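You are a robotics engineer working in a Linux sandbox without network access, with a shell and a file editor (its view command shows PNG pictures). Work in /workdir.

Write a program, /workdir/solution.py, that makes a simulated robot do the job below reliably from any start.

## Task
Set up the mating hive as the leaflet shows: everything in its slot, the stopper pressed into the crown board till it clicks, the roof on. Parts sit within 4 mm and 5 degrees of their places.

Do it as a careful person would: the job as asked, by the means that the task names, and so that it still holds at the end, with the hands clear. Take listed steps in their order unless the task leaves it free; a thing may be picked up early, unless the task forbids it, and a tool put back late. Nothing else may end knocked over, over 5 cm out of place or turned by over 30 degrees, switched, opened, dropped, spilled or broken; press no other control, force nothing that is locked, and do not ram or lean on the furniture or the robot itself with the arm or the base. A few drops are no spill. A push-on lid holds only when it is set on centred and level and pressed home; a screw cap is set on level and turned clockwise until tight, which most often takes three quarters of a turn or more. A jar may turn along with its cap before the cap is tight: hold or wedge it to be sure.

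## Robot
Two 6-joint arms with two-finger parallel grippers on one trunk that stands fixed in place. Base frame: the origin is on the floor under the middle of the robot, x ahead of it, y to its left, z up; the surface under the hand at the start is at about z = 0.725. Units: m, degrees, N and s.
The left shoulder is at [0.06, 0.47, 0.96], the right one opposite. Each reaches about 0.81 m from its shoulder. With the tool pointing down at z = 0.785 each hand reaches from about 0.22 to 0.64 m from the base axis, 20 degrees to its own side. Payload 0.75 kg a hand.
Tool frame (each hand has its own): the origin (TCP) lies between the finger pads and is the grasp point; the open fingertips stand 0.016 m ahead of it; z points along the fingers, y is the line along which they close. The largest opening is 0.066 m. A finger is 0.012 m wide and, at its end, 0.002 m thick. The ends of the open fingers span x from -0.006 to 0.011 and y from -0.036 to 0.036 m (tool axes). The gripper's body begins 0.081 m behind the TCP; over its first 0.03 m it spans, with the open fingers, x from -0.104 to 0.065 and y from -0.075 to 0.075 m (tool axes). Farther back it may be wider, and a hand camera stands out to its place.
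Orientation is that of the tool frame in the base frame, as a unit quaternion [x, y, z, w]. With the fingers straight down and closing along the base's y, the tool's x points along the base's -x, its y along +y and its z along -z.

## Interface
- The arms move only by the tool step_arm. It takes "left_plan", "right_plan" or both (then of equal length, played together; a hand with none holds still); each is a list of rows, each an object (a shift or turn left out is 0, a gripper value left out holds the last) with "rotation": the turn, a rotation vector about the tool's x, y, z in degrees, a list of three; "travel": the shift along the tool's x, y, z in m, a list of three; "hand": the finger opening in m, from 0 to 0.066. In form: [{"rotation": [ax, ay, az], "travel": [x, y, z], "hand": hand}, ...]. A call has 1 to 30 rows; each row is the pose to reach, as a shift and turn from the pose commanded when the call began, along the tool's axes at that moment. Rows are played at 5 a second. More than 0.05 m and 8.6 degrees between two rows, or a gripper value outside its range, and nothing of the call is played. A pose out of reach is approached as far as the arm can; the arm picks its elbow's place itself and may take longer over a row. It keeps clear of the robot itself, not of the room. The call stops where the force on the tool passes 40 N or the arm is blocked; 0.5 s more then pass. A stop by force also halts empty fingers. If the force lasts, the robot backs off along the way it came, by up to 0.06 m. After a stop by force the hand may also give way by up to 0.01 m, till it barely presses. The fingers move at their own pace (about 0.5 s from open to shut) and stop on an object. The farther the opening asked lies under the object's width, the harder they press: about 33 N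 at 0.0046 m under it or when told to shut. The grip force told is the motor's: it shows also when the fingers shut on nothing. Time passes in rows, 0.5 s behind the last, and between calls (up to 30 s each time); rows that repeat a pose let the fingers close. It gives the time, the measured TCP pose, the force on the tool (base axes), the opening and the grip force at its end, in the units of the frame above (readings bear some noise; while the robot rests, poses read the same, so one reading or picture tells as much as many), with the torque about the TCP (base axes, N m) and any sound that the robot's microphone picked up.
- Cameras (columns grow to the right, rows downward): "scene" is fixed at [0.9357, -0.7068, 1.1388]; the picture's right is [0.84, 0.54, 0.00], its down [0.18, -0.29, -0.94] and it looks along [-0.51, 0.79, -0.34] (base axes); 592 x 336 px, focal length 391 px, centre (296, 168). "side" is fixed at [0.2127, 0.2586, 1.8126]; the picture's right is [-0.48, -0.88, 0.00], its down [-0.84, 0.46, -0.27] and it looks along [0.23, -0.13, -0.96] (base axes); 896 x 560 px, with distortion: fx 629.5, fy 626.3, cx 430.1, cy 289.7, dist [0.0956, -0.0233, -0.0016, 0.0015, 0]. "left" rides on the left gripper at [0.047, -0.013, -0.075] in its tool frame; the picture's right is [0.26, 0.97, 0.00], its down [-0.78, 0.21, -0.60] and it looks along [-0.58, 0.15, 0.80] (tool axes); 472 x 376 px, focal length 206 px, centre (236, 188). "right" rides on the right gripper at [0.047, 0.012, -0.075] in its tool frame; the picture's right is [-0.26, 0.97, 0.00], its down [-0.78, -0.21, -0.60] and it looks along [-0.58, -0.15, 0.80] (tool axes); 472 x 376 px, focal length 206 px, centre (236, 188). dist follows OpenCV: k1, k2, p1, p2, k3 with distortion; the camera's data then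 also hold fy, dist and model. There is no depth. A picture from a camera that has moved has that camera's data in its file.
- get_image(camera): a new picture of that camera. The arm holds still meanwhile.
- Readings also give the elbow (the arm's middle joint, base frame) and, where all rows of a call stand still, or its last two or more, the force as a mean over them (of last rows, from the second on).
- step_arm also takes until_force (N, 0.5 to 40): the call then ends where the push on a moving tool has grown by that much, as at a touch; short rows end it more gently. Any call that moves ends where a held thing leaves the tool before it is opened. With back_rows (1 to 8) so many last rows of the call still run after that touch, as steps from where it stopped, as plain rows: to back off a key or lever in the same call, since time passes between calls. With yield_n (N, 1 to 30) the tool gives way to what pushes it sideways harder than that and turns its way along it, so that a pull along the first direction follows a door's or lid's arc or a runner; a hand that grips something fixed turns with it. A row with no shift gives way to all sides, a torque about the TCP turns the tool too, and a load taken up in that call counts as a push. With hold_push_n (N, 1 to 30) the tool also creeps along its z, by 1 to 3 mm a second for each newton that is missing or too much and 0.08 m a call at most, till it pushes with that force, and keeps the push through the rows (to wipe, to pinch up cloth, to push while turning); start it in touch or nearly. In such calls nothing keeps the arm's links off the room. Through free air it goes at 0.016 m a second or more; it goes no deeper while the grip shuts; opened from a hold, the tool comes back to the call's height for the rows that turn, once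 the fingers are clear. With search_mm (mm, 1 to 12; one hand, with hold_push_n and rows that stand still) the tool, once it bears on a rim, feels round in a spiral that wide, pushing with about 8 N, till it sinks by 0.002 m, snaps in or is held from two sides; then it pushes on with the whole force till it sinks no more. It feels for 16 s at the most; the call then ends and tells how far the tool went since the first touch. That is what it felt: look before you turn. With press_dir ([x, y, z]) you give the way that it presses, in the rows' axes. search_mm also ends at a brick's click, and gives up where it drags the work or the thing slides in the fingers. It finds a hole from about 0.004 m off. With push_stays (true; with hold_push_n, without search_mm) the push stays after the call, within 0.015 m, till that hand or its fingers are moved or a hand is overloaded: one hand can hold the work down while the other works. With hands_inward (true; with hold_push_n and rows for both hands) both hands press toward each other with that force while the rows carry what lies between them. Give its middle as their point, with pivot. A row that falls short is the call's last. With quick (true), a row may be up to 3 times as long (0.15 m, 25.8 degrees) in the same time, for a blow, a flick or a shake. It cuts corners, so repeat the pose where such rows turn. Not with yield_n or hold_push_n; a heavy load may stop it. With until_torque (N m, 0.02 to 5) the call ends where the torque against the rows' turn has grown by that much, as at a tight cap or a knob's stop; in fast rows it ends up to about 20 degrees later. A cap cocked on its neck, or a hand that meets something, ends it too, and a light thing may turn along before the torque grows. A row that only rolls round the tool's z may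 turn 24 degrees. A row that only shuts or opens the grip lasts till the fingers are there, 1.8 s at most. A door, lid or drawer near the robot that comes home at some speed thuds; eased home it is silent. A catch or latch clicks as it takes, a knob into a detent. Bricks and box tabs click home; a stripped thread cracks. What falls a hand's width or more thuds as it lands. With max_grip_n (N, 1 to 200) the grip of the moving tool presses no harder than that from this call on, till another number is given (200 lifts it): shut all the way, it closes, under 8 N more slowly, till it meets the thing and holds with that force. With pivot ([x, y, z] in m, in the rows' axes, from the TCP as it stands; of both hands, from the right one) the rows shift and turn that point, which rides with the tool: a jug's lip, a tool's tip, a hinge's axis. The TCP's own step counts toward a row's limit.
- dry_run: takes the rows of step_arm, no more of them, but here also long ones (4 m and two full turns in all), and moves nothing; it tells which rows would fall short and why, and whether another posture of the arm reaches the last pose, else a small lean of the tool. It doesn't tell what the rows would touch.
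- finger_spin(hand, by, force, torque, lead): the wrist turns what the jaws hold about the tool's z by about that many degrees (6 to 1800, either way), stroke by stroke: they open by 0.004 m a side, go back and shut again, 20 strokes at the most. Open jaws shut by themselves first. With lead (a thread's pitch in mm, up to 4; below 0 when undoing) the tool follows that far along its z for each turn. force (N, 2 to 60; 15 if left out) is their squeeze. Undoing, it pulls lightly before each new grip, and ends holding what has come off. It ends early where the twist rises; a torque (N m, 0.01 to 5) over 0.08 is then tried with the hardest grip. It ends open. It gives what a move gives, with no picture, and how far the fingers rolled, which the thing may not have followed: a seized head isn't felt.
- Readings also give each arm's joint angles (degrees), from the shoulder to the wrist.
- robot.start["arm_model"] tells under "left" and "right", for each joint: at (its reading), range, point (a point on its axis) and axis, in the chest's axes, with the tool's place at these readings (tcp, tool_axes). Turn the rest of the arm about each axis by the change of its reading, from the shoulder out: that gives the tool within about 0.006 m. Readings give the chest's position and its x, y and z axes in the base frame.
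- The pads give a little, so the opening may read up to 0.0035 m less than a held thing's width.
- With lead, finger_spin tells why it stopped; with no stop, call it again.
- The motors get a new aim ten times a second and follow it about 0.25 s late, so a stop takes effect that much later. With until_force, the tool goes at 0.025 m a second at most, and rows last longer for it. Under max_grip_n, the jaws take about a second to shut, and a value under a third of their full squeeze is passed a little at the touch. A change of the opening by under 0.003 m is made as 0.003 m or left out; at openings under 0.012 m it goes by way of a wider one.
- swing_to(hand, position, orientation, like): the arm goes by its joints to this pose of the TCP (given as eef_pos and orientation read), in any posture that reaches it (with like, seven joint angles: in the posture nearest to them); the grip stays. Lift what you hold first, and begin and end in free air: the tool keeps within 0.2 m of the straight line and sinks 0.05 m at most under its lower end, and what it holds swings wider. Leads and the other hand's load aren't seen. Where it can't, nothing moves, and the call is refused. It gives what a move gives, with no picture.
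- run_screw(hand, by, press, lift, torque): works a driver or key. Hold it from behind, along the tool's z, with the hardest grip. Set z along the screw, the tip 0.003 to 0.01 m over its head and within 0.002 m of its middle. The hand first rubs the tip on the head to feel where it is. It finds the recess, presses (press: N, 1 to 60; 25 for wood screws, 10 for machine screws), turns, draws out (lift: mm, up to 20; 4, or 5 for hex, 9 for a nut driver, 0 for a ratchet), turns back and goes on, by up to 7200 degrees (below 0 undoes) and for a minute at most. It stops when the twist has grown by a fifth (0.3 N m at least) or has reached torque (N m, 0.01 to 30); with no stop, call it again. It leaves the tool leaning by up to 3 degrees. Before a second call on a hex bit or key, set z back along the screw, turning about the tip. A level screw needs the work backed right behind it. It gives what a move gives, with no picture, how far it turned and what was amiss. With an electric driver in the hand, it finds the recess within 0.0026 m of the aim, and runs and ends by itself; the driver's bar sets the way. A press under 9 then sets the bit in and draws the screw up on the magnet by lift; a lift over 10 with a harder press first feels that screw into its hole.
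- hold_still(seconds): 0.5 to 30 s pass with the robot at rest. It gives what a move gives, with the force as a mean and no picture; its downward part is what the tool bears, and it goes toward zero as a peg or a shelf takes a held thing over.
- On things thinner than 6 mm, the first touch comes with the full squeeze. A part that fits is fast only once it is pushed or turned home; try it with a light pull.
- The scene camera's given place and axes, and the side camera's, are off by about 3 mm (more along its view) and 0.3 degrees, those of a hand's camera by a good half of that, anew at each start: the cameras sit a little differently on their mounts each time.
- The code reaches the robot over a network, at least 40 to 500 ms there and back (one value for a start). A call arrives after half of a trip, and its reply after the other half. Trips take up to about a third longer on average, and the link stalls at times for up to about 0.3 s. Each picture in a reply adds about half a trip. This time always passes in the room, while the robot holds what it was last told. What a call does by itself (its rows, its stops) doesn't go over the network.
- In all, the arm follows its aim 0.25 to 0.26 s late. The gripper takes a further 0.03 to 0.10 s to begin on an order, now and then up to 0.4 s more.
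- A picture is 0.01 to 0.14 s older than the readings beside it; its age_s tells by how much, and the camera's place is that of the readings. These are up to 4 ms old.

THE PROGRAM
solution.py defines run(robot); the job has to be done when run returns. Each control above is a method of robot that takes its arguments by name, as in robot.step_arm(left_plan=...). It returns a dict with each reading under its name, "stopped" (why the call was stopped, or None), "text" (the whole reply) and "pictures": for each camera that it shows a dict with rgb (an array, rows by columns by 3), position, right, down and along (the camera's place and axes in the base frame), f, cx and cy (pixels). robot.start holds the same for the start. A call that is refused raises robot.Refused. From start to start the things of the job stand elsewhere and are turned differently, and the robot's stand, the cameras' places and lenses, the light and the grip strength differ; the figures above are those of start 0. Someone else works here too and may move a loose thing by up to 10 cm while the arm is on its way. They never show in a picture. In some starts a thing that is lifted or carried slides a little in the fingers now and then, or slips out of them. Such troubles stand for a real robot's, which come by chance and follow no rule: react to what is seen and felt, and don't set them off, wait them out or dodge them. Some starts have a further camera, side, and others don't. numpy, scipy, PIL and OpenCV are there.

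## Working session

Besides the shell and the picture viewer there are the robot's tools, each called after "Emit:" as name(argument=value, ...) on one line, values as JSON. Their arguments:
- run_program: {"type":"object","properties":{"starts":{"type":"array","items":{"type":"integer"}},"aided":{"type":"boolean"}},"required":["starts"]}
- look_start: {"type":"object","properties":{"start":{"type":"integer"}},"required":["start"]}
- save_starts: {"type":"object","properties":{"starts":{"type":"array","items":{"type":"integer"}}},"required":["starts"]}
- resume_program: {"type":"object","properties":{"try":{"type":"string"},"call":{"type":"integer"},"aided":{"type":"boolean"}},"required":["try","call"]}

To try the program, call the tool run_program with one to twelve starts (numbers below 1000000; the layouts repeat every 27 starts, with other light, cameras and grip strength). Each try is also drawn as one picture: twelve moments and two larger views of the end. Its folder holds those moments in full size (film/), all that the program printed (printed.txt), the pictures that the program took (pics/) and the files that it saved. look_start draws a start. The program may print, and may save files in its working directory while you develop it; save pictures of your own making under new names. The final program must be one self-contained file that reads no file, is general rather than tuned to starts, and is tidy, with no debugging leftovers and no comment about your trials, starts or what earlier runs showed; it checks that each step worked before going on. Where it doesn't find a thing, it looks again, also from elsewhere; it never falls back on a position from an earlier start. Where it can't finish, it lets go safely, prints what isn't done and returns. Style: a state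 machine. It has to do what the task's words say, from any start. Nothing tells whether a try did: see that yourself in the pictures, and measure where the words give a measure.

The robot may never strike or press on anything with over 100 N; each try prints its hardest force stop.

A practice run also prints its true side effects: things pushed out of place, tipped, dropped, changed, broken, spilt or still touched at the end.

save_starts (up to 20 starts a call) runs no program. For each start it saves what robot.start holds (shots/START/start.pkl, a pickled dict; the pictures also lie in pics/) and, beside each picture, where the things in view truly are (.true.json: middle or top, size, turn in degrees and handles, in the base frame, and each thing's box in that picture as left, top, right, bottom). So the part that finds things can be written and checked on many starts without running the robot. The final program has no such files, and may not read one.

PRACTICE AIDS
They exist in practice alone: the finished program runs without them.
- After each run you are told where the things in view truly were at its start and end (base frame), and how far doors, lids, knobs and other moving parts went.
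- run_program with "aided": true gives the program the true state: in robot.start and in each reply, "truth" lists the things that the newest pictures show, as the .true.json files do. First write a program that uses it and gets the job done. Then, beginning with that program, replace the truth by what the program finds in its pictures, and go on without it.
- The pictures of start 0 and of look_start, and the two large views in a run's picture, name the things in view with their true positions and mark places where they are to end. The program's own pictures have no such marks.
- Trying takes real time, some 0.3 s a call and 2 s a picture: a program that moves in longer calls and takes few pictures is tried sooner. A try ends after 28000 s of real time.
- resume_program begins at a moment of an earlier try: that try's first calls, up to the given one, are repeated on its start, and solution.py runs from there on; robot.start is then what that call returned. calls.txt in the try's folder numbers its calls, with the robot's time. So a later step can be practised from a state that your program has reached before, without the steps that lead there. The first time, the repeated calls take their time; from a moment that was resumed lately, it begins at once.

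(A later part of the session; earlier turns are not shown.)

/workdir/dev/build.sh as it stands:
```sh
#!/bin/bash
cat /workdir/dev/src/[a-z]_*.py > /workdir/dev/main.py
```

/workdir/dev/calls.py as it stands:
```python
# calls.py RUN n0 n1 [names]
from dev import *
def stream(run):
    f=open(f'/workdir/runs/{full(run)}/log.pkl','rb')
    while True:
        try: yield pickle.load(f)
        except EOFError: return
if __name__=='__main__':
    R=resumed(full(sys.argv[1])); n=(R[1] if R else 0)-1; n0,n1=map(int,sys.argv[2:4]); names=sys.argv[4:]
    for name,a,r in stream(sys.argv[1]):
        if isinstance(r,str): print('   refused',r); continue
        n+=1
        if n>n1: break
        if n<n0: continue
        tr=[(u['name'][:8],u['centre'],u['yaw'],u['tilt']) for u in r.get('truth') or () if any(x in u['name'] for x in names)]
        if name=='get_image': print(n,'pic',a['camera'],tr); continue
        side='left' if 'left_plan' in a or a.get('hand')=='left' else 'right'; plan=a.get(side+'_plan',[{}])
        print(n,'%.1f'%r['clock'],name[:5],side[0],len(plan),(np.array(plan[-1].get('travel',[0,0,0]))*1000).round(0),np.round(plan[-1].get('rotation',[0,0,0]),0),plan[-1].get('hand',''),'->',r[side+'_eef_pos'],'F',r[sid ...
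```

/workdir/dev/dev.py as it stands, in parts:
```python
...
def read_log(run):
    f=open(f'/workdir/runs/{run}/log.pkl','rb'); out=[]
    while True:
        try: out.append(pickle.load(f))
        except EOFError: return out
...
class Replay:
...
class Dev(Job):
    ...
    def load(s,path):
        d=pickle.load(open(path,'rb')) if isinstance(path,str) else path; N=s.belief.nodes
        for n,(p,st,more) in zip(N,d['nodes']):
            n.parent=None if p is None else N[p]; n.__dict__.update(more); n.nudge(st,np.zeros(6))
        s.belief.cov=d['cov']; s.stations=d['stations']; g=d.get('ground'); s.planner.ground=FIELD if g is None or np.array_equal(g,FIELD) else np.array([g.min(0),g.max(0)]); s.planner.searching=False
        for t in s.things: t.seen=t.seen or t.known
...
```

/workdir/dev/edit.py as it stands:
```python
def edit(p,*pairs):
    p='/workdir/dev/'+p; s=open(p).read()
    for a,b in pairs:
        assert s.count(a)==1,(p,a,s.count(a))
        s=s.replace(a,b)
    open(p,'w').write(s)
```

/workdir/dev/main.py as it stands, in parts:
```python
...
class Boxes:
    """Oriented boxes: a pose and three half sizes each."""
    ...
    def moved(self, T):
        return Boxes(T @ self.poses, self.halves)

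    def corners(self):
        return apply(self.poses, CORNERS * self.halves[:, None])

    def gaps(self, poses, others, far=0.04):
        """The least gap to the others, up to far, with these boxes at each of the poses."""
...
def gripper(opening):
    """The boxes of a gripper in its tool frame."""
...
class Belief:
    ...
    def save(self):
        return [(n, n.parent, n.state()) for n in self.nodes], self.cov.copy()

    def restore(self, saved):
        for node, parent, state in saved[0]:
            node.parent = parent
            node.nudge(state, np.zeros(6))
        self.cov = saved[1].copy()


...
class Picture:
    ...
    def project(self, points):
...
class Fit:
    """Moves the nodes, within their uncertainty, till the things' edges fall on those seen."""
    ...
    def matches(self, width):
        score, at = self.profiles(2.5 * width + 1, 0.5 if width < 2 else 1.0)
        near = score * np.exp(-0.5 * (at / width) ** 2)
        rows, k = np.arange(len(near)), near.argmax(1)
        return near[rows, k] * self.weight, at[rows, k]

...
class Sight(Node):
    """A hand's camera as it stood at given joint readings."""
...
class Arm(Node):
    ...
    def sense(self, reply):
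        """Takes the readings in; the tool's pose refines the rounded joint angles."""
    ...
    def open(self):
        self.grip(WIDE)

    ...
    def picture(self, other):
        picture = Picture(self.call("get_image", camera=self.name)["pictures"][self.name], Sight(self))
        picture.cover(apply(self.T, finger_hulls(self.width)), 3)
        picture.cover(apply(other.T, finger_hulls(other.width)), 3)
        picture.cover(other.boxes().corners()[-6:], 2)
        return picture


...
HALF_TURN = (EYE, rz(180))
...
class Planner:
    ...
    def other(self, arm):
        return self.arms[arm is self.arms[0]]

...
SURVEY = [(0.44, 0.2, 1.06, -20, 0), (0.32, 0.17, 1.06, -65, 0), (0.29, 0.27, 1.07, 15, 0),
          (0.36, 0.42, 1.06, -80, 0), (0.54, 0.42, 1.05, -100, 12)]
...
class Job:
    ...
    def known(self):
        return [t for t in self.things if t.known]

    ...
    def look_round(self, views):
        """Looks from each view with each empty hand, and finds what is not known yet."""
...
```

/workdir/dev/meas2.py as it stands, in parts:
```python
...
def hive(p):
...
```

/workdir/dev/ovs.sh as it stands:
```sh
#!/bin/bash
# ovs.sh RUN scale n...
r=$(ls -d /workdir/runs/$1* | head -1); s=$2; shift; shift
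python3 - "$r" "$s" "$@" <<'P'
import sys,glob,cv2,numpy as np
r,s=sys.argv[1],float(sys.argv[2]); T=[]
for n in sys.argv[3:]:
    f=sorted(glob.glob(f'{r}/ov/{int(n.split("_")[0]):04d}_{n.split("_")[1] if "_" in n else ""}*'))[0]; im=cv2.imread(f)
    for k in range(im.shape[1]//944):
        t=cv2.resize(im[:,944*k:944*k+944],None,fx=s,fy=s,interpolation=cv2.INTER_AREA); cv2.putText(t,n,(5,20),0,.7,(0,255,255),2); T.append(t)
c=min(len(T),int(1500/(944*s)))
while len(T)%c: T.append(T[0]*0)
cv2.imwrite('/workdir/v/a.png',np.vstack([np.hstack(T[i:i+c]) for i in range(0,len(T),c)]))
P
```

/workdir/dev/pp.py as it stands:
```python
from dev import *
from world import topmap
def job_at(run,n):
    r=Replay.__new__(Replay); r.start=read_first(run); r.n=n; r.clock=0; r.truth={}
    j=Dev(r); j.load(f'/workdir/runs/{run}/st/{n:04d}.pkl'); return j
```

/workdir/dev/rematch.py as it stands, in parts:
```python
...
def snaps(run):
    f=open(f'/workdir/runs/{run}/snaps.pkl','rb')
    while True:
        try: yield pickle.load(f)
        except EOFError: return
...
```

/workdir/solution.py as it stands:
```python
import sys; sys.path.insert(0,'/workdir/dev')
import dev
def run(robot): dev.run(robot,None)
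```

```bash
cd /workdir/dev; cat > q2.py <<'E'
from pp import *
from calls import stream
import pickle,glob
np.set_printoptions(precision=1,suppress=True,linewidth=200)
run='054_start1032'
f=open(f'/workdir/runs/{run}/snaps.pkl','rb'); S=[]
while True:
    try: S.append(pickle.load(f))
    except EOFError: break
L=read_log(run)
s=[x for x in S if x['n']==89][0]
j=job_at(run,58); j.load(s)
for n in (79,82,83,84,85,103,120,137):
    rep=L[n][2]
    for a in j.arms: a.sense(rep)
    l,r=j.arms
    A,B=gripper(l.width).moved(l.T),gripper(r.width).moved(r.T)
    G=np.array([[Boxes(A.poses[i],A.halves[i]).gaps(EYE,Boxes(B.poses[k],B.halves[k]),0.1)[0] for k in range(len(B.poses))] for i in range(len(A.poses))])
    i,k=np.unravel_index(G.argmin(),G.shape)
    print(n,'gap',G.min()*1000,i,k,len(A.poses),'palms',G[-4:,-4:].min()*1000, rep['text'].split('\n')[0][:200], rep['left_ft_force'],rep['right_ft_force'], rep['right_eef_pos'])
print(G[-4:,-4:]*1000); print(inv(r.T)@l.T*[1,1,1,1000])
print(L[85][2]['text'])
E
python q2.py
```

```text
79 gap 35.175155687843926 1 10 18 palms 69.787396759023 clock: 276.6 [-2.6, 3.6, -1.2] [-1.7, -1.8, -0.9] [0.3143, 0.0109, 1.0738]
82 gap 36.18038757164803 1 10 18 palms 72.03474054184137 clock: 279.9 [3.3, -3.1, -0.7] [-0.9, -1.8, -1.0] [0.3143, 0.0111, 1.0737]
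83 gap 27.10489144840377 1 8 18 palms 60.626812605654706 clock: 282.0 [-1.5, 7.1, 1.1] [-0.4, -4.9, -1.0] [0.3188, 0.008, 1.073]
84 gap 27.160438686420587 1 8 18 palms 60.45842703897296 clock: 283.9 [1.0, 6.3, 3.5] [-2.3, -6.9, -2.7] [0.319, 0.0075, 1.0724]
85 gap 27.162725251879365 1 8 18 palms 60.35978609513971 clock: 285.9 [-2.1, 8.5, 1.8] [-2.3, -7.1, -2.3] [0.3207, 0.0064, 1.0719]
103 gap 27.03355693694595 1 8 18 palms 61.230774216963255 clock: 322.8 [1.7, 7.7, 2.4] [1.0, -3.2, -1.4] [0.3188, 0.0038, 1.0764]
120 gap 27.264279384228278 1 8 18 palms 61.09457235159643 clock: 359.1 [0.8, 6.9, 2.0] [-2.0, -7.4, -2.5] [0.3181, 0.006, 1.073]
137 gap 27.36521944509955 1 8 18 palms 61.654420821728145 clock: 394.3 [4.4, 3.5, 2.7] [1.2, -2.7, -1.6] [0.319, 0.0025, 1.0789]
[[100.  100.  100.  100. ]
 [100.  100.  100.  100. ]
 [100.  100.   61.7 100. ]
 [100.  100.  100.  100. ]]
[[   0.4   -0.     0.9  -47.3]
 [   0.    -1.    -0.     1.7]
 [   0.9    0.    -0.4   25.6]
 [   0.     0.     0.  1000. ]]
clock: 285.9
left_eef_pos: [0.3067, 0.0597, 1.0928]
left_orientation: [0.628, 0.543, -0.432, 0.352]
left_ft_force: [-2.1, 8.5, 1.8]
left_moment: [0.05, -0.08, 0.25]
left_width: 0.0269
left_grasp_force: 0.0
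left_joint angles: [39.3, 2.7, 0.0, 104.4, 74.2, 57.0, -94.9]
left_elbow: [0.1171, 0.4229, 1.257]
right_eef_pos: [0.3207, 0.0064, 1.0719]
right_orientation: [-0.598, 0.715, 0.277, 0.232]
right_ft_force: [-2.3, -7.1, -2.3]
right_moment: [0.05, -0.03, -0.04]
right_width: 0.049
right_grasp_force: 33.0
right_joint angles: [52.7, 14.0, 0.0, 79.3, 30.0, 54.7, -37.7]
right_elbow: [0.139, -0.3658, 1.2372]
left joints allow a turn about the tool's z of: [80.0, -270.0]
chest position: [-0.0, -0.0003, 0.9599]
chest axes: [[1.0, 0.0, 0.0], [0.0, 1.0, 0.0], [0.0, 0.0, 1.0]]
```

```bash
cd /workdir/dev; cat > q3.py <<'E'
from pp import *
import pickle,glob
np.set_printoptions(precision=1,suppress=True,linewidth=200)
run='054_start1032'
f=open(f'/workdir/runs/{run}/snaps.pkl','rb'); S=[]
while True:
    try: S.append(pickle.load(f))
    except EOFError: break
L=read_log(run)
j=job_at(run,58)
ims=[]
for n,pics in ((77,(76,77)),(81,(80,81))):
    s=[x for x in S if x['n']==n][0]; j.load(s)
    for k in pics:
        name=L[k][1]['camera']; arm=j.arms[name=='right']; o=j.planner.other(arm)
        p=Picture(L[k][2]['pictures'][name],Sight(arm))
        im=cv2.resize(np.clip((p.rgb/255.)**0.6*255,0,255).astype(np.uint8),None,fx=1.6,fy=1.6,interpolation=cv2.INTER_CUBIC)
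        for box,c in zip(PALM.moved(o.T).corners(),((255,0,0),(0,255,0),(0,255,255),(255,255,0))):
            u=(p.project(box)+.5)*1.6
            for a in range(8):
                for b in range(a):
                    if bin(a^b).count('1')==1: cv2.line(im,tuple(u[a].astype(int).tolist()),tuple(u[b].astype(int).tolist()),c,1)
        ims.append(im)
cv2.imwrite('/workdir/v/a.png',np.vstack([np.hstack(ims[:2]),np.hstack(ims[2:])])[...,::-1])
E
python q3.py
```

```text
(no output)
```

View /workdir/v/a.png

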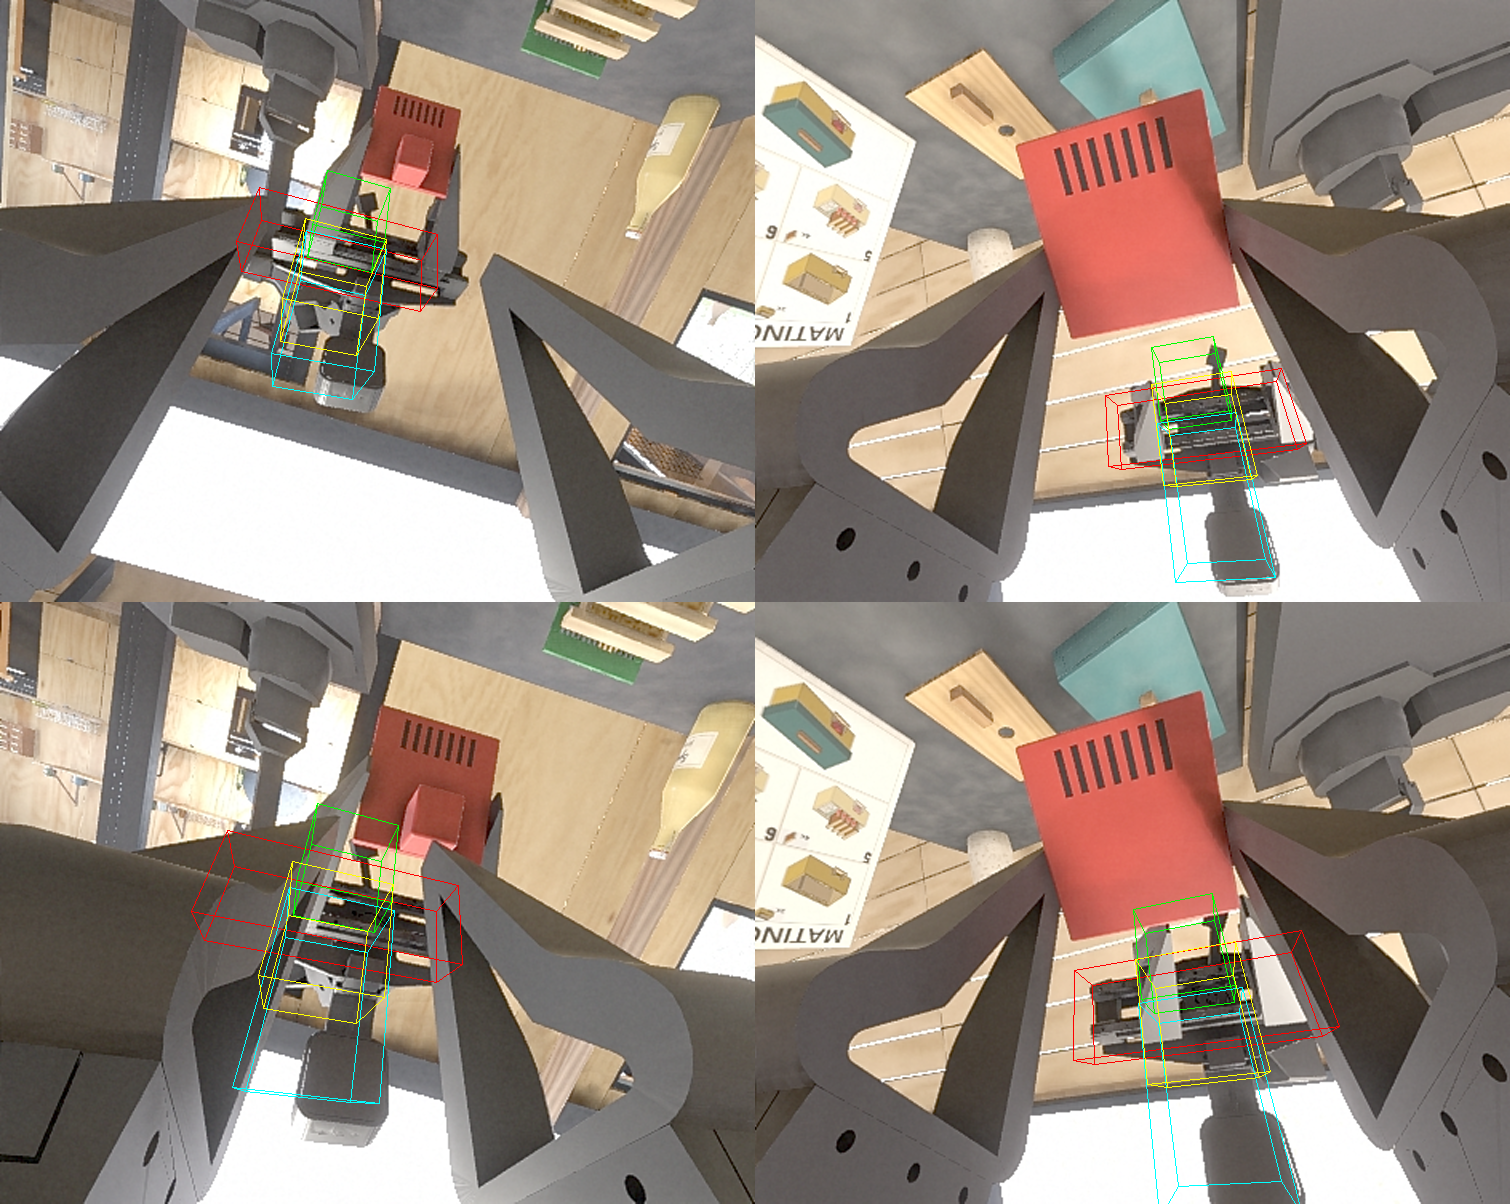

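```bash
cd /workdir/dev; cat src/c_vision.py
```

```text
# ------------------------------------------------------------------ what is known

class Node:
    """A frame that rides on its parent, or stands in the room if it has none."""

    def __init__(self, name, T=EYE, parent=None):
        self.name, self.T, self.parent, self.slot = name, T, parent, None

    @property
    def world(self):
        return self.T if self.parent is None else self.parent.world @ self.T

    def rides_on(self, other):
        return self is other or (self.parent is not None and self.parent.rides_on(other))

    def state(self):
        return self.T

    def nudge(self, state, step):
        self.T = state @ step_pose(step)

    def basis(self):
        """The step of this frame for each of its uncertain quantities."""
        return np.eye(6)

    def sway(self, size):
        """The step of this frame in the room, as a function of all uncertain quantities."""
        M = np.zeros((6, size)) if self.parent is None else adjoint(inv(self.T)) @ self.parent.sway(size)
        M[:, self.slot] += self.basis()
        return M


class Belief:
    """The joint covariance of all nodes, six quantities each."""

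    def __init__(self):
        self.nodes, self.cov = [], np.zeros((0, 0))

    def reset(self, node, doubt):
        if node.slot is None:
            node.slot = slice(len(self.cov), len(self.cov) + 6)
            self.nodes.append(node)
            self.cov = np.pad(self.cov, (0, 6))
        self.cov[node.slot, :] = self.cov[:, node.slot] = 0
        self.loosen(node, doubt)

    def loosen(self, node, doubt):
        self.cov[node.slot, node.slot] += doubt @ doubt.T

    def relative(self, node, other):
        size = len(self.cov)
        return node.sway(size) - adjoint(inv(node.world) @ other.world) @ other.sway(size)

    def save(self):
        return [(n, n.parent, n.state()) for n in self.nodes], self.cov.copy()

    def restore(self, saved):
        for node, parent, state in saved[0]:
            node.parent = parent
            node.nudge(state, np.zeros(6))
        self.cov = saved[1].copy()


# ------------------------------------------------------------------ fitting shapes to pictures

def features(rgb):
    """Brightness and two colour ratios, on a logarithmic scale."""
    c = np.log(np.asarray(rgb, np.float32) + 12)
    r, g, b = c[..., 0], c[..., 1], c[..., 2]
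    return np.stack([(r + g) * 0.3, (r - g) * 1.2, b - (r + g) / 2], -1)


def colour_fit(seen, expected):
    """1 where the hue and saturation seen agree with those expected, falling to 0."""
    c, e = seen[..., 1:], expected[..., 1:]
    strength = (e * e).sum(-1)
    scale = np.clip((c * e).sum(-1) / (strength + 1e-6), 0.55, 1.35)
    off = ((c - scale[..., None] * e) ** 2).sum(-1)
    return 1 / (1 + (off / (0.02 + 0.03 * strength)) ** 2)


def sample(image, uv):
    uv = uv.astype(np.float32)
    return cv2.remap(image, uv[..., 0], uv[..., 1], cv2.INTER_LINEAR, borderMode=cv2.BORDER_REPLICATE)


def cast(things, o, d):
    """Distance, material and normal of what each ray meets first."""
    far, material, normal = np.full(len(d), np.inf), np.zeros(len(d), int), np.tile([0.0, 0, 1], (len(d), 1))
    for thing in things:
        T = thing.world
        R = T[:3, :3]
        rays, distance, stuff, n = thing.shape.cast((o - T[:3, 3]) @ R, d @ R)
        nearer = distance < far[rays]
        rays = rays[nearer]
        far[rays], material[rays], normal[rays] = distance[nearer], stuff[nearer], n[nearer] @ R.T
    return far, material, normal


class Picture:
    def __init__(self, data, camera):
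        self.camera, self.rgb = camera, data["rgb"]
        self.f = np.array([data["f"], data.get("fy", data["f"])])
        self.centre = np.array([data["cx"], data["cy"]]) - 0.5
        self.distortion = data.get("dist")
        self.size = np.array(self.rgb.shape[1::-1])
        self.soft = cv2.GaussianBlur(self.rgb.astype(np.float32), (0, 0), 0.6)
        self.features = features(self.soft)
        self.hidden = np.zeros(self.rgb.shape[:2], np.uint8)

    def project(self, points):
        local = apply(inv(self.camera.world), points)
        u = local[..., :2] / np.maximum(local[..., 2:], MM)
        if self.distortion is not None:
            k1, k2, p1, p2 = self.distortion[:4]
            x, y = u[..., 0], u[..., 1]
            r2 = np.minimum(x * x + y * y, 2)
            g = 1 + k1 * r2 + k2 * r2 * r2
            u = np.stack([x * g + 2 * p1 * x * y + p2 * (r2 + 2 * x * x), y * g + p1 * (r2 + 2 * y * y) + 2 * p2 * x * y], -1)
        return u * self.f + self.centre

    def cover(self, hulls, margin, mask=None):
        """Marks the pixels behind convex bodies, given by their corners, as hidden."""
        mask = self.hidden if mask is None else mask
        depth = apply(inv(self.camera.world), hulls)[..., 2]
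        for corners, ahead in zip(self.project(hulls), depth):
            if ahead.max() > 0.01:
                outline = cv2.convexHull(np.clip(corners, -3e4, 3e4).astype(np.int32))
                cv2.fillConvexPoly(mask, outline, 1)
                cv2.polylines(mask, [outline], True, 1, 2 * margin)

    def shows(self, uv, border=2):
        inside = np.all((uv >= border) & (uv <= self.size - 1 - border), -1)
        at = np.clip(np.rint(uv), 0, self.size - 1).astype(int)
        return inside & (self.hidden[at[..., 1], at[..., 0]] == 0)


class Outline:
    """The visible edge points of one thing in one picture, with the look of both sides."""

    def __init__(self, picture, thing, scene, most=350):
        self.picture, self.thing = picture, thing
        T, eye = thing.world, picture.camera.world[:3, 3]
        points, ways = apply(T, thing.shape.points), thing.shape.ways @ T[:3, :3].T
        uv = picture.project(points)
        i = np.flatnonzero(picture.shows(uv) & ((points - eye) @ picture.camera.world[:3, 2] > 0.02))
        ray = unit(points[i] - eye)
        seen = cast(scene, eye, ray)[0] > np.linalg.norm(points[i] - eye, axis=1) - 0.4 * MM
        i, ray = i[seen], ray[seen]
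        along = picture.project(points[i] + ways[i] * MM) - uv[i]
        normal = unit(along[:, ::-1] * [-1, 1])
        across = unit(np.cross(ray, ways[i]))
        across *= np.sign(((picture.project(points[i] + across * MM) - uv[i]) * normal).sum(1))[:, None]
        beside = unit(ray + across * np.array([0.25, -0.25, 2, -2])[:, None, None] / picture.f[0])
        far, material, facing = (x.reshape(4, len(i), *x.shape[1:]) for x in cast(scene, eye, beside.reshape(-1, 3)))
        up = np.clip(facing[..., 2:], 0, 1)
        looks = LOOKS[material, 0] * up + LOOKS[material, 1] * (1 - up)
        contrast = np.linalg.norm(looks[0] - looks[1], axis=1)
        crease = (np.abs((facing[0] * facing[1]).sum(1)) < 0.5) | (np.ptp(np.minimum(far[:2], 9), axis=0) > 0.015)
        crowded = (np.linalg.norm(looks[:2] - looks[2:], axis=2) > 0.12) | ((facing[:2] * facing[2:]).sum(2) < 0.5)
        length = np.minimum(np.linalg.norm(along, axis=1) * Shape.STEP / MM / 3, 1)
        weight = np.where(contrast > 0.12, np.minimum(contrast / 0.5, 1), 0.25 * crease) * length * 0.35 ** crowded.sum(0)
        change = looks[0] - looks[1] + looks[2] - looks[3]
        k = np.flatnonzero(weight > 0.04)
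        stride = max(1, len(k) / most)
        k = k[(np.arange(int(len(k) / stride)) * stride).astype(int)]
        self.points, self.normal, self.weight = thing.shape.points[i[k]], normal[k], weight[k] * stride
        self.looks, self.doubt = looks[2:, k], HUE_DOUBT[material[2:, k]]
        self.change, self.signed = unit(change[k]), np.linalg.norm(change[k], axis=1) > 0.24

    def profile(self, reach, pitch):
        """How much each place along each point's normal looks like that edge, and where it is."""
        uv = self.picture.project(apply(self.thing.world, self.points))
        gap, count = int(round(1 / pitch)), int(math.ceil(reach / pitch))
        t = np.arange(-count - 2 * gap, count + 2 * gap + 1) * pitch
        at = uv[:, None] + t[:, None] * self.normal[:, None]
        seen, light = sample(self.picture.features, at), sample(self.picture.soft, at)
        glare = np.clip((light[..., 0] - 238) / 15, 0, 0.85)

        def aside(values, pixels):
            return values[:, (2 + pixels) * gap:values.shape[1] - (2 - pixels) * gap]

        change = aside(seen, 1) - aside(seen, -1)
        size = np.linalg.norm(change, axis=-1)
        agree = (change * self.change[:, None]).sum(-1) / (size + 1e-6)
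        score = np.where(self.signed[:, None], np.clip(agree, 0, 1), 0.8) * size ** 2 / (size ** 2 + 0.006)
        for pixels, look, doubt in zip((2, -2), self.looks, self.doubt[..., None]):
            doubt = np.maximum(doubt, aside(glare, pixels) * (look[:, :1] > GLARING))
            score *= doubt + (1 - doubt) * colour_fit(aside(seen, pixels), look[:, None])
        slope = np.linalg.norm(aside(light, 1) - aside(light, -1), axis=-1)
        before, here, after = slope[:, :-2], slope[:, 1:-1], slope[:, 2:]
        peak = np.pad((here >= before) & (here > after), ((0, 0), (1, 1)))
        fine = np.clip(0.5 * (before - after) / np.minimum(before - 2 * here + after, -1e-6), -0.5, 0.5)
        shown = self.picture.shows(at, 1)
        return score * peak * aside(shown, 2) * aside(shown, -2), aside(t[None], 0) + np.pad(fine, ((0, 0), (1, 1))) * pitch

    def jacobian(self):
        """Pixels along the normals for a step of the thing."""
        nearby = self.picture.project(apply(self.thing.world, self.points + np.eye(4, 3)[:, None] * 1e-4))
        slope = ((nearby[:3] - nearby[3]) * self.normal).sum(2).T * 1e4
        return np.c_[slope, np.cross(self.points, slope)]


class Fit:
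    """Moves the nodes, within their uncertainty, till the things' edges fall on those seen."""
    TRUST = 0.25
    SHAKE = spread(0.15, 0.15, 0.25, 0.05, 0.05, 0.05)

    def __init__(self, belief, pictures, things, scene, tries=3, reach=60):
        self.belief, self.things, self.scene, self.reach = belief, things, scene, reach
        self.pairs = [(p, t) for p in pictures for t in things]
        self.start = [(node, node.state()) for node in belief.nodes]
        self.rng = np.random.default_rng(0)
        self.whiten()
        self.z, self.cov = np.zeros(self.root.shape[1]), np.eye(self.root.shape[1])
        self.draw()
        results = []
        for z in self.guesses(tries):
            self.set(z)
            self.refine(3.5, 2.2, 1.5)
            self.refine(1.3, 1.0)
            results.append((self.judge(), self.z))
        self.set(max(results, key=lambda r: r[0])[1])
        self.refine(1.0, 0.8)
        self.merit = self.judge()

    def whiten(self):
        """Finds the few independent unit normal quantities that show in the pictures."""
        M = np.array([self.belief.relative(t, p.camera) for p, t in self.pairs])
        scaled = (M * np.array([1, 1, 1, 0.1, 0.1, 0.1])[:, None]).reshape(-1, M.shape[2])
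        size, way = np.linalg.eigh(scaled @ self.belief.cov @ scaled.T)
        keep = size > 1e-10
        self.root = self.belief.cov @ scaled.T @ (way[:, keep] / np.sqrt(size[keep]))
        self.steps = dict(zip(self.pairs, M @ self.root))

    def set(self, z):
        self.z, x = z, self.root @ z
        for node, state in self.start:
            node.nudge(state, x[node.slot])

    def draw(self):
        self.lines = [o for o in (Outline(p, t, self.scene) for p, t in self.pairs) if len(o.points) > 2]
        if self.lines:
            self.J = np.vstack([o.jacobian() @ self.steps[o.picture, o.thing] for o in self.lines])
            self.weight = np.concatenate([o.weight for o in self.lines])
            ends = np.cumsum([0] + [len(o.points) for o in self.lines])
            self.rows = [slice(a, b) for a, b in zip(ends, ends[1:])]

    def profiles(self, reach, pitch=1.0):
        return (np.vstack(x) for x in zip(*(o.profile(reach, pitch) for o in self.lines)))

    def guesses(self, tries, draws=500):
        """Distinct starting points, from random sets of likely edge matches."""
        if not self.lines:
            return [self.z]
        wander = np.linalg.norm(self.J, axis=1)
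        reach = int(np.clip(2.5 * np.percentile(wander, 85) + 2, 4, self.reach))
        score, at = self.profiles(reach)
        odds = (score ** 2 * self.weight[:, None] * np.exp(-0.5 * (at / (1.5 * wander[:, None] + 1)) ** 2)).ravel()
        if odds.sum() <= 0:
            return [self.z]
        Z = [self.z[None]]
        for k in (2, 3, 4, 6):
            pick = self.rng.choice(len(odds), (draws, k), p=odds / odds.sum())
            A = self.J[pick // score.shape[1]]
            Z.append((A * np.linalg.solve(A @ A.transpose(0, 2, 1) + 0.7 * np.eye(k), at.ravel()[pick][..., None])).sum(1))
        Z = np.vstack(Z)
        some = self.rng.permutation(len(score))[:300]
        J, weight = self.J[some], self.weight[some] * len(score) / len(some)
        score, at, rows = score[some].astype(np.float32), at[some], np.arange(len(some))
        apart = np.subtract.outer(*[np.arange(score.shape[1], dtype=np.float32)] * 2)
        for width in (2.5, 1.8, 1.2):
            near = score[:, None, :] * np.exp(-0.5 * (apart / width) ** 2)
            where = np.clip(np.rint(Z @ J.T) + reach, 0, 2 * reach).astype(int)
            value = near.max(2)[rows, where] * weight
            best = np.argsort(0.5 * (Z * Z).sum(1) - self.TRUST * value.sum(1))[:60]
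            goal = at[rows, near.argmax(2)[rows, where[best]]]
            WJ = value[best][:, :, None] * J * self.TRUST / width
            Z = np.linalg.solve(WJ.transpose(0, 2, 1) @ J + np.eye(J.shape[1]), (WJ * goal[:, :, None]).sum(1)[..., None])[..., 0]
        out = []
        for z in Z:
            if len(out) < tries and all(np.average((J @ (z - y)) ** 2, weights=weight) > 4 for y in out):
                out.append(z)
        return out

    def matches(self, width):
        score, at = self.profiles(2.5 * width + 1, 0.5 if width < 2 else 1.0)
        near = score * np.exp(-0.5 * (at / width) ** 2)
        rows, k = np.arange(len(near)), near.argmax(1)
        return near[rows, k] * self.weight, at[rows, k]

    def refine(self, *widths):
        self.draw()
        for width in widths if self.lines else ():
            value, goal = self.matches(width)
            self.stiffness = value * self.TRUST / (0.5 * width) ** 2
            WJ = self.J * self.stiffness[:, None]
            self.set(self.z + np.linalg.solve(WJ.T @ self.J + np.eye(len(self.z)), WJ.T @ goal - self.z))

    def judge(self):
        """Sets for each thing the edge length that should show, and the share of it that does."""
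        self.due, found = dict.fromkeys(self.things, 0.0), dict.fromkeys(self.things, 0.0)
        if self.lines:
            value = self.matches(1.0)[0]
            for line, rows in zip(self.lines, self.rows):
                found[line.thing] += value[rows].sum()
                self.due[line.thing] += line.weight.sum()
        self.share = {t: found[t] / (self.due[t] + 1) for t in self.things}
        return self.TRUST * (sum(found.values()) - 0.3 * sum(self.due.values())) - 0.5 * self.z @ self.z

    def keep(self):
        """Narrows the belief by what was seen, allowing for small errors of shape and lens."""
        gain = np.eye(len(self.z))
        for line, rows in zip(self.lines, self.rows) if self.lines else ():
            J, steps = line.jacobian(), self.steps[line.picture, line.thing]
            told = (J * self.stiffness[rows, None]).T @ J
            shake = adjoint(inv(line.thing.world) @ line.picture.camera.world) @ self.SHAKE
            gain += steps.T @ np.linalg.solve(np.eye(6) + told @ shake @ shake.T, told) @ steps
        self.belief.cov = self.belief.cov - self.root @ (np.eye(len(gain)) - np.linalg.inv(gain)) @ self.root.T
```

```bash
cd /workdir/dev; python calls.py 054_start1032 0 60 mating | grep pic | cut -c1-150; cat rematch.py; grep -n "ALL" ../runs/054_start1032/log.txt
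```

```text
3 pic left [('mating h', [0.354, 0.055, 0.784], 28.0, 0)]
5 pic left [('mating h', [0.354, 0.055, 0.784], 28.0, 0)]
7 pic left [('mating h', [0.354, 0.055, 0.784], 28.0, 0)]
9 pic left [('mating h', [0.354, 0.055, 0.784], 28.0, 0)]
11 pic left [('mating h', [0.354, 0.055, 0.784], 28.0, 0)]
15 pic right [('mating h', [0.354, 0.055, 0.784], 28.0, 0)]
17 pic right [('mating h', [0.354, 0.055, 0.784], 28.0, 0)]
19 pic right [('mating h', [0.354, 0.055, 0.784], 28.0, 0)]
21 pic right [('mating h', [0.354, 0.055, 0.784], 28.0, 0)]
23 pic right [('mating h', [0.354, 0.055, 0.784], 28.0, 0)]
26 pic right [('mating h', [0.354, 0.055, 0.784], 28.0, 0)]
28 pic right [('mating h', [0.354, 0.055, 0.784], 28.0, 0)]
30 pic right [('mating h', [0.354, 0.055, 0.784], 28.0, 0)]
32 pic right [('mating h', [0.354, 0.055, 0.784], 28.0, 0)]
34 pic right [('mating h', [0.354, 0.055, 0.784], 28.0, 0)]
36 pic right [('mating h', [0.354, 0.055, 0.784], 28.0, 0)]
38 pic right [('mating h', [0.354, 0.055, 0.784], 28.0, 0)]
40 pic left [('mating h', [0.354, 0.055, 0.784], 28.0, 0)]
43 pic left [('mating h', [0.354, 0.055, 0.784], 28.0, 0)]
48 pic left [('mating h', [0.343, 0.032, 0.784], 13.0, 0)]
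50 pic left [('mating h', [0.315, -0.006, 0.784], -8.0, 0)]
58 pic left [('mating h', [0.315, -0.006, 0.784], -8.0, 0)]
60 pic right [('mating h', [0.315, -0.006, 0.784], -8.0, 0)]
# rematch.py RUN n0 n1 [chain]: runs the recorded matches again with the present code
from dev import *
def snaps(run):
    f=open(f'/workdir/runs/{run}/snaps.pkl','rb')
    while True:
        try: yield pickle.load(f)
        except EOFError: return
def rematch(run,n0,n1,chain=False):
    name=full(run); r=Replay(name); R=resumed(name); calls=[x for x in r.L[1:] if not isinstance(x[2],str)]; base=R[1] if R else 0
    os.system('rm -rf /tmp/rp'); os.makedirs('/tmp/rp'); os.chdir('/tmp/rp'); job=Dev(r); job.snap=lambda *a:None; last=None
    for S in snaps(name):
        if not n0<=S['n']<=n1: continue
        N=job.belief.nodes
        if last is None or not chain or [x[0] for x in S['nodes']]!=[x[0] for x in last['nodes']]:
            job.load(S)
            for t in job.things:
                if last and isinstance(t.parent,Arm) and t.grips: job.belief.reset(t,t.at_pads(spread(2, 0.4, 2, 0.8, 3.5, 0.6)))
        else:
            for k in range(last['n'],S['n']):
                if calls[k-base][0]!='get_image':
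                    for a in job.arms: a.sense(calls[k-base][2])
            for t in (job.things[k] for k in S['things']):
                if isinstance(t.parent,Arm): job.belief.loosen(t,t.doubt(0.3))
                if t is job.hive: job.belief.loosen(t,t.doubt(0.2))
        last=S; pics=[]; job.part=None if S['part'] is None else job.things[S['part']]
        for n in S['pics']:
            _,a,rep=calls[n-1-base]; r.n=n; r.truth=rep.get('truth') or r.truth; arm=job.arms[a['camera']=='right']
            arm.call=lambda *x,**k:rep; pics.append(job.photo(arm))
        job.match(pics,[job.things[k] for k in S['things']])
    return job
if __name__=='__main__': rematch(sys.argv[1],int(sys.argv[2]),int(sys.argv[3]),len(sys.argv)>4)
34:  38   162s ALL hive[13. 37.  0.] y+1 t0/0 roof[13. 12. -0.] y+2 t0/0 holder[11.  6.  0.] y+1 t0/0 board[ 7. 15.  0.] y+1 t0/0 feeder[11.  3.  0.] y+0 t0/0 holder[10.  3.  0.] y+2 t0/0 slide[14.  2.  1.] y+0 t64/64 stoppe[15.  6.  0.] y-16 t0/0 exclud[11.  7.  1.] y+1 t3/2 fr1[9. 8. 1.] y+1 t2/0 fr2[9. 7. 1.] y+1 t1/0 fr3[10.  6.  1.] y+1 t1/0 fr4[10.  6.  2.] y+1 t1/0 [array([ 2.56,  0.31, -0.28, -0.08, -2.  , -2.8 ]), array([ 1.63,  0.  , -0.43, -2.09, -3.48, -1.13])]
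```

```bash
cd /workdir/dev; ./ovs.sh 054_start1032 0.52 24_shive 24_sroof 40 43
```

```text
(no output)
```

View /workdir/v/a.png

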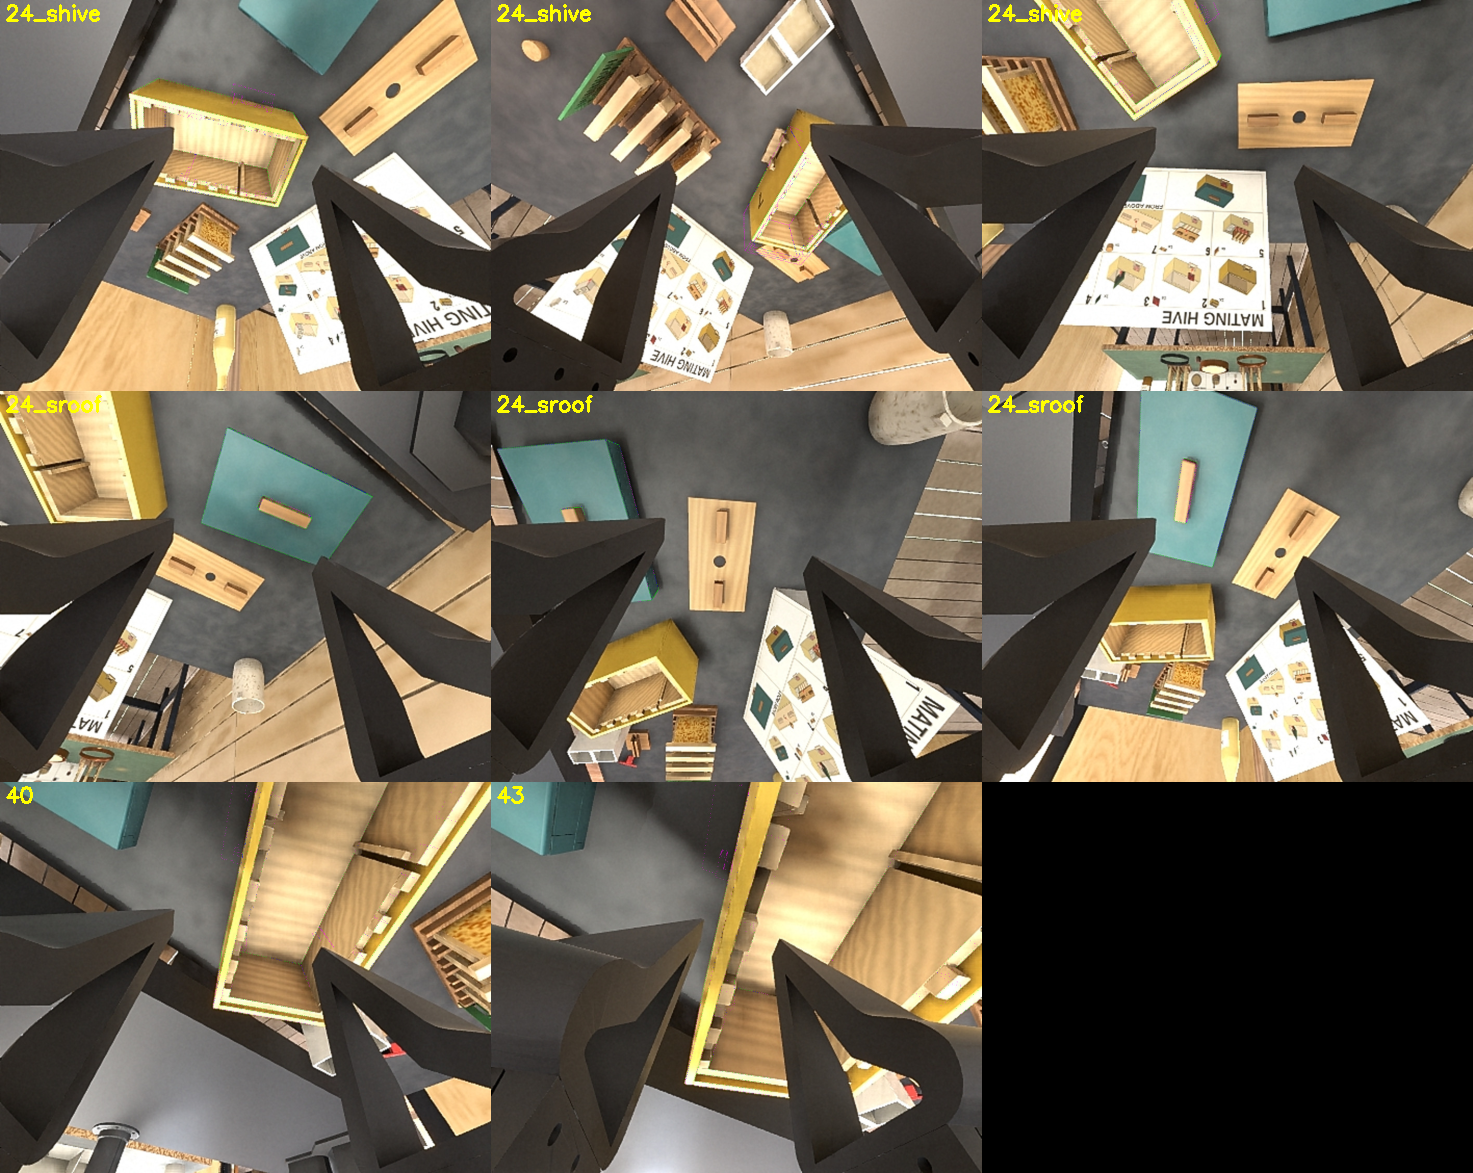

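```bash
cd /workdir/dev; cat > q4.py <<'E'
# replays the first survey of runs; prints how well each picture agrees with the hive and the margin of its turn
from dev import *
import io,contextlib
from multiprocessing import Pool
class Stop(Exception): pass
class S(Dev):
    def snap(s,*a): pass
    def case(s,*a): pass
    def photo(s,arm):
        p=super().photo(arm); s.pics.append(p); return p
    def spot(s,thing,pictures,*a,**k):
        if len(pictures)>1 and thing is not s.hive: raise Stop
        return super().spot(thing,pictures,*a,**k)
import dev; dev.overlay=lambda *a,**k:None
def one(name):
    r=Replay(name); j=S(r); j.pics=[]; out=io.StringIO()
    with contextlib.redirect_stdout(out):
        try: j.look_round(SURVEY)
        except Stop: pass
        except SystemExit as e: return name+' '+str(e)
    lost=re.findall(r"LOST (\[.*?\])",out.getvalue())
    if not j.hive.known: return name+' hive unknown'
    truth=[u for p in j.pics for u in p.truth if u['name']=='mating hive'][-1]
    T=j.hive.T; yaw=(math.degrees(math.atan2(T[1,0],T[0,0]))-truth['yaw']+180)%360-180
    before=j.belief.save(); M=[]; sh=[]
    for R in HALF_TURN:
        j.hive.T=T@R; f=Fit(j.belief,j.pics,[j.hive],j.known(),tries=1,reach=12); M.append(f.merit)
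        v=f.matches(1.0)[0]; sh.append(' '.join('%s%.2f'%(l.picture.camera.arm.name[0],v[k].sum()/(l.weight.sum()+1)) for l,k in zip(f.lines,f.rows) if l.weight.sum()>40)); j.belief.restore(before)
    return '%s yaw %+.0f margin %.1f lost %s | %s'%(name,yaw,M[0]-M[1],lost,sh[0])
if __name__=='__main__':
    runs=[os.path.basename(p) for a in sys.argv[1:] for p in sorted(glob.glob(f'/workdir/runs/{a}*'))]
    with Pool(min(8,os.cpu_count())) as P:
        for x in P.imap(one,runs): print(x,flush=True)
E
nproc; time python q4.py 052 053 054
```

```text
2
052_start1001 yaw +0 margin 47.4 lost [] | l0.65 l0.68 l0.71 l0.67 l0.59 r0.68 r0.68 r0.59 r0.51
052_start1002 yaw +0 margin 63.1 lost [] | l0.71 l0.66 l0.70 l0.69 l0.64 r0.60 r0.61 r0.57 r0.47
052_start1003 yaw +1 margin 39.7 lost [] | l0.59 l0.62 l0.64 l0.61 l0.57 r0.62 r0.63 r0.68 r0.52 r0.46
052_start1004 yaw +1 margin 40.1 lost [] | l0.68 l0.68 l0.64 l0.66 l0.67 r0.63 r0.59 r0.63 r0.56 r0.54
052_start1005 yaw +0 margin 63.3 lost [] | l0.66 l0.75 l0.70 l0.64 l0.64 r0.63 r0.59 r0.52 r0.48 r0.54
052_start1006 yaw -0 margin 76.2 lost [] | l0.68 l0.63 l0.73 l0.59 l0.52 r0.77 r0.74 r0.78 r0.57 r0.53
052_start1007 yaw -0 margin 69.7 lost [] | l0.68 l0.67 l0.73 l0.67 l0.67 r0.68 r0.66 r0.53 r0.53
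052_start1008 yaw -0 margin 46.0 lost [] | l0.59 l0.52 l0.52 l0.54 l0.45 r0.69 r0.60 r0.54 r0.57 r0.43
052_start1009 yaw -0 margin 47.1 lost [] | l0.52 l0.58 l0.58 l0.52 l0.41 r0.49 r0.53 r0.51 r0.38 r0.46
052_start1010 yaw +1 margin 56.8 lost [] | l0.75 l0.72 l0.69 l0.70 l0.64 r0.63 r0.66 r0.70 r0.56 r0.55
052_start1011 yaw +1 margin 55.1 lost [] | l0.67 l0.76 l0.69 l0.58 l0.62 r0.57 r0.61 r0.60 r0.57 r0.56
052_start1012 yaw +0 margin 36.7 lost [] | l0.67 l0.69 l0.70 l0.65 l0.58 r0.57 r0.52 r0.63 r0.48 r0.46
053_start1004 yaw +1 margin 40.4 lost [] | l0.67 l0.65 l0.64 l0.63 l0.58 r0.64 r0.64 r0.64 r0.53 r0.54
053_start1005 yaw +0 margin 66.0 lost [] | l0.66 l0.75 l0.70 l0.64 l0.65 r0.62 r0.61 r0.53 r0.49 r0.53
053_start1013 yaw -0 margin 44.7 lost [] | l0.65 l0.63 l0.67 l0.60 l0.53 r0.70 r0.63 r0.65 r0.58 r0.56
053_start1014 yaw -0 margin 66.4 lost [] | l0.66 l0.66 l0.68 l0.45 l0.50 r0.69 r0.72 r0.72 r0.50 r0.59
053_start1015 yaw -0 margin 48.9 lost [] | l0.70 l0.75 l0.74 l0.69 l0.62 r0.74 r0.69 r0.60 r0.56
053_start1016 yaw -0 margin 82.0 lost [] | l0.72 l0.65 l0.75 l0.58 l0.56 r0.69 r0.70 r0.71 r0.55 r0.53
053_start1017 yaw -0 margin 63.6 lost [] | l0.52 l0.61 l0.59 l0.54 l0.52 r0.61 r0.58 r0.52 r0.51
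053_start1018 yaw -1 margin 71.8 lost [] | l0.71 l0.71 l0.72 l0.57 l0.52 r0.62 r0.71 r0.69 r0.52 r0.53
053_start1019 yaw +0 margin 55.4 lost [] | l0.66 l0.77 l0.73 l0.68 l0.61 r0.64 r0.63 r0.68 r0.61 r0.59
053_start1020 yaw +1 margin 63.1 lost [] | l0.65 l0.66 l0.63 l0.66 l0.60 r0.59 r0.57 r0.54 r0.54 r0.51
053_start1021 yaw -0 margin 60.5 lost [] | l0.71 l0.67 l0.56 l0.60 l0.64 r0.70 r0.59 r0.52 r0.55 r0.54
053_start1022 yaw +1 margin 38.7 lost [] | l0.56 l0.56 l0.59 l0.55 l0.49 r0.53 r0.61 r0.54 r0.47 r0.52
054_start1023 yaw +0 margin 84.2 lost [] | l0.70 l0.58 l0.58 l0.52 l0.49 r0.68 r0.66 r0.64 r0.56 r0.57
054_start1024 yaw +1 margin 79.7 lost [] | l0.74 l0.76 l0.72 l0.60 l0.55 r0.66 r0.69 r0.61 r0.57 r0.51
054_start1025 yaw +0 margin 55.1 lost [] | l0.66 l0.62 l0.58 l0.61 l0.52 r0.65 r0.59 r0.53 r0.55 r0.45
054_start1026 yaw +0 margin 53.9 lost [] | l0.58 l0.66 l0.72 l0.59 l0.66 r0.69 r0.65 r0.63 r0.59
054_start1027 yaw +0 margin 46.5 lost [] | l0.65 l0.70 l0.75 l0.62 l0.61 r0.63 r0.61 r0.63 r0.58 r0.60
054_start1028 yaw +0 margin 44.9 lost [] | l0.55 l0.64 l0.67 l0.62 l0.58 r0.65 r0.55 r0.52 r0.46
054_start1029 yaw +0 margin 60.1 lost [] | l0.63 l0.59 l0.59 l0.68 l0.57 r0.64 r0.61 r0.59 r0.48
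054_start1030 yaw -179 margin -36.5 lost [] | l0.55 l0.58 l0.54 l0.47 l0.46 r0.65 r0.63 r0.70 r0.55 r0.49
054_start1031 yaw +1 margin 38.3 lost [] | l0.68 l0.60 l0.57 l0.60 l0.43 r0.62 r0.59 r0.57 r0.54 r0.47
054_start1032 yaw -178 margin -26.6 lost ["['crown board']", "['hive roof']"] | l0.40 l0.49 l0.45 l0.36 l0.44 r0.43 r0.29 r0.22 r0.19
054_start1033 yaw -0 margin 70.4 lost [] | l0.67 l0.58 l0.64 l0.43 l0.45 r0.70 r0.67 r0.58 r0.56 r0.47
054_start1034 yaw +1 margin 63.3 lost ["['crown board']"] | l0.52 l0.49 l0.59 l0.53 l0.55 r0.64 r0.61 r0.46 r0.49
real	5m43.959s
user	10m59.860s
sys	0m3.516s
```

```bash
cd /workdir/dev; cp -r src src_bak_1200; python - <<'E'
from edit import edit
edit('src/c_vision.py',
('''        self.due, found = dict.fromkeys(self.things, 0.0), dict.fromkeys(self.things, 0.0)
        if self.lines:
            value = self.matches(1.0)[0]
            for line, rows in zip(self.lines, self.rows):
                found[line.thing] += value[rows].sum()
                self.due[line.thing] += line.weight.sum()
''','''        self.due, found, self.convincing = dict.fromkeys(self.things, 0.0), dict.fromkeys(self.things, 0.0), []
        if self.lines:
            value = self.matches(1.0)[0]
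            for line, rows in zip(self.lines, self.rows):
                found[line.thing] += value[rows].sum()
                self.due[line.thing] += line.weight.sum()
                if value[rows].sum() > 5 + 0.1 * line.weight.sum():
                    self.convincing.append((line, rows))
'''),
('''        """Narrows the belief by what was seen, allowing for small errors of shape and lens."""
        gain = np.eye(len(self.z))
        for line, rows in zip(self.lines, self.rows) if self.lines else ():''','''        """Narrows the belief by what was clearly seen, allowing for small errors of shape and lens."""
        gain = np.eye(len(self.z))
        for line, rows in self.convincing:'''))
E
./build.sh; python - <<'E'
import re
s=open('/workdir/dev/q4.py').read()
s=s.replace("sh.append(","pm.append({l.picture:0.25*(v[k].sum()-0.3*l.weight.sum()) for l,k in zip(f.lines,f.rows)}); sh.append(").replace("sh=[]","sh=[]; pm=[]")
s=s.replace("lost,sh[0])","lost,sh[0]+' | '+' '.join('%.0f'%(pm[0][p]-pm[1].get(p,0)) for p in pm[0]))")
open('/workdir/dev/q4.py','w').write(s)
E
time python q4.py 054_start103 054_start1029
```

```text
054_start1030 yaw -179 margin -41.5 lost [] | l0.55 l0.57 l0.53 l0.49 l0.47 r0.65 r0.63 r0.71 r0.54 r0.49 | -8 -9 -7 -4 -2 -4 -3 -0 -2 -2
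054_start1031 yaw +1 margin 36.5 lost [] | l0.67 l0.61 l0.57 l0.60 l0.44 r0.62 r0.59 r0.57 r0.53 r0.47 | 8 6 3 3 3 5 5 1 2 3
054_start1032 yaw +0 margin 56.3 lost ["['hive roof']"] | l0.50 l0.63 l0.60 l0.53 l0.56 r0.53 r0.51 r0.40 r0.45 r0.47 | 6 14 10 5 4 2 5 1 3 6
054_start1033 yaw -0 margin 71.0 lost [] | l0.67 l0.58 l0.64 l0.43 l0.45 r0.70 r0.66 r0.57 r0.56 r0.48 | 10 8 4 3 6 11 10 8 7 4
054_start1034 yaw +1 margin 67.4 lost ["['crown board']"] | l0.53 l0.49 l0.59 l0.54 l0.56 r0.63 r0.61 r0.45 r0.50 | 10 8 9 8 6 8 7 1 3 5
054_start1029 yaw +0 margin 59.7 lost [] | l0.63 l0.59 l0.58 l0.68 l0.56 r0.64 r0.61 r0.59 r0.49 | 14 10 9 6 7 4 4 1 2 2
real	1m6.043s
user	2m5.496s
sys	0m1.140s
```

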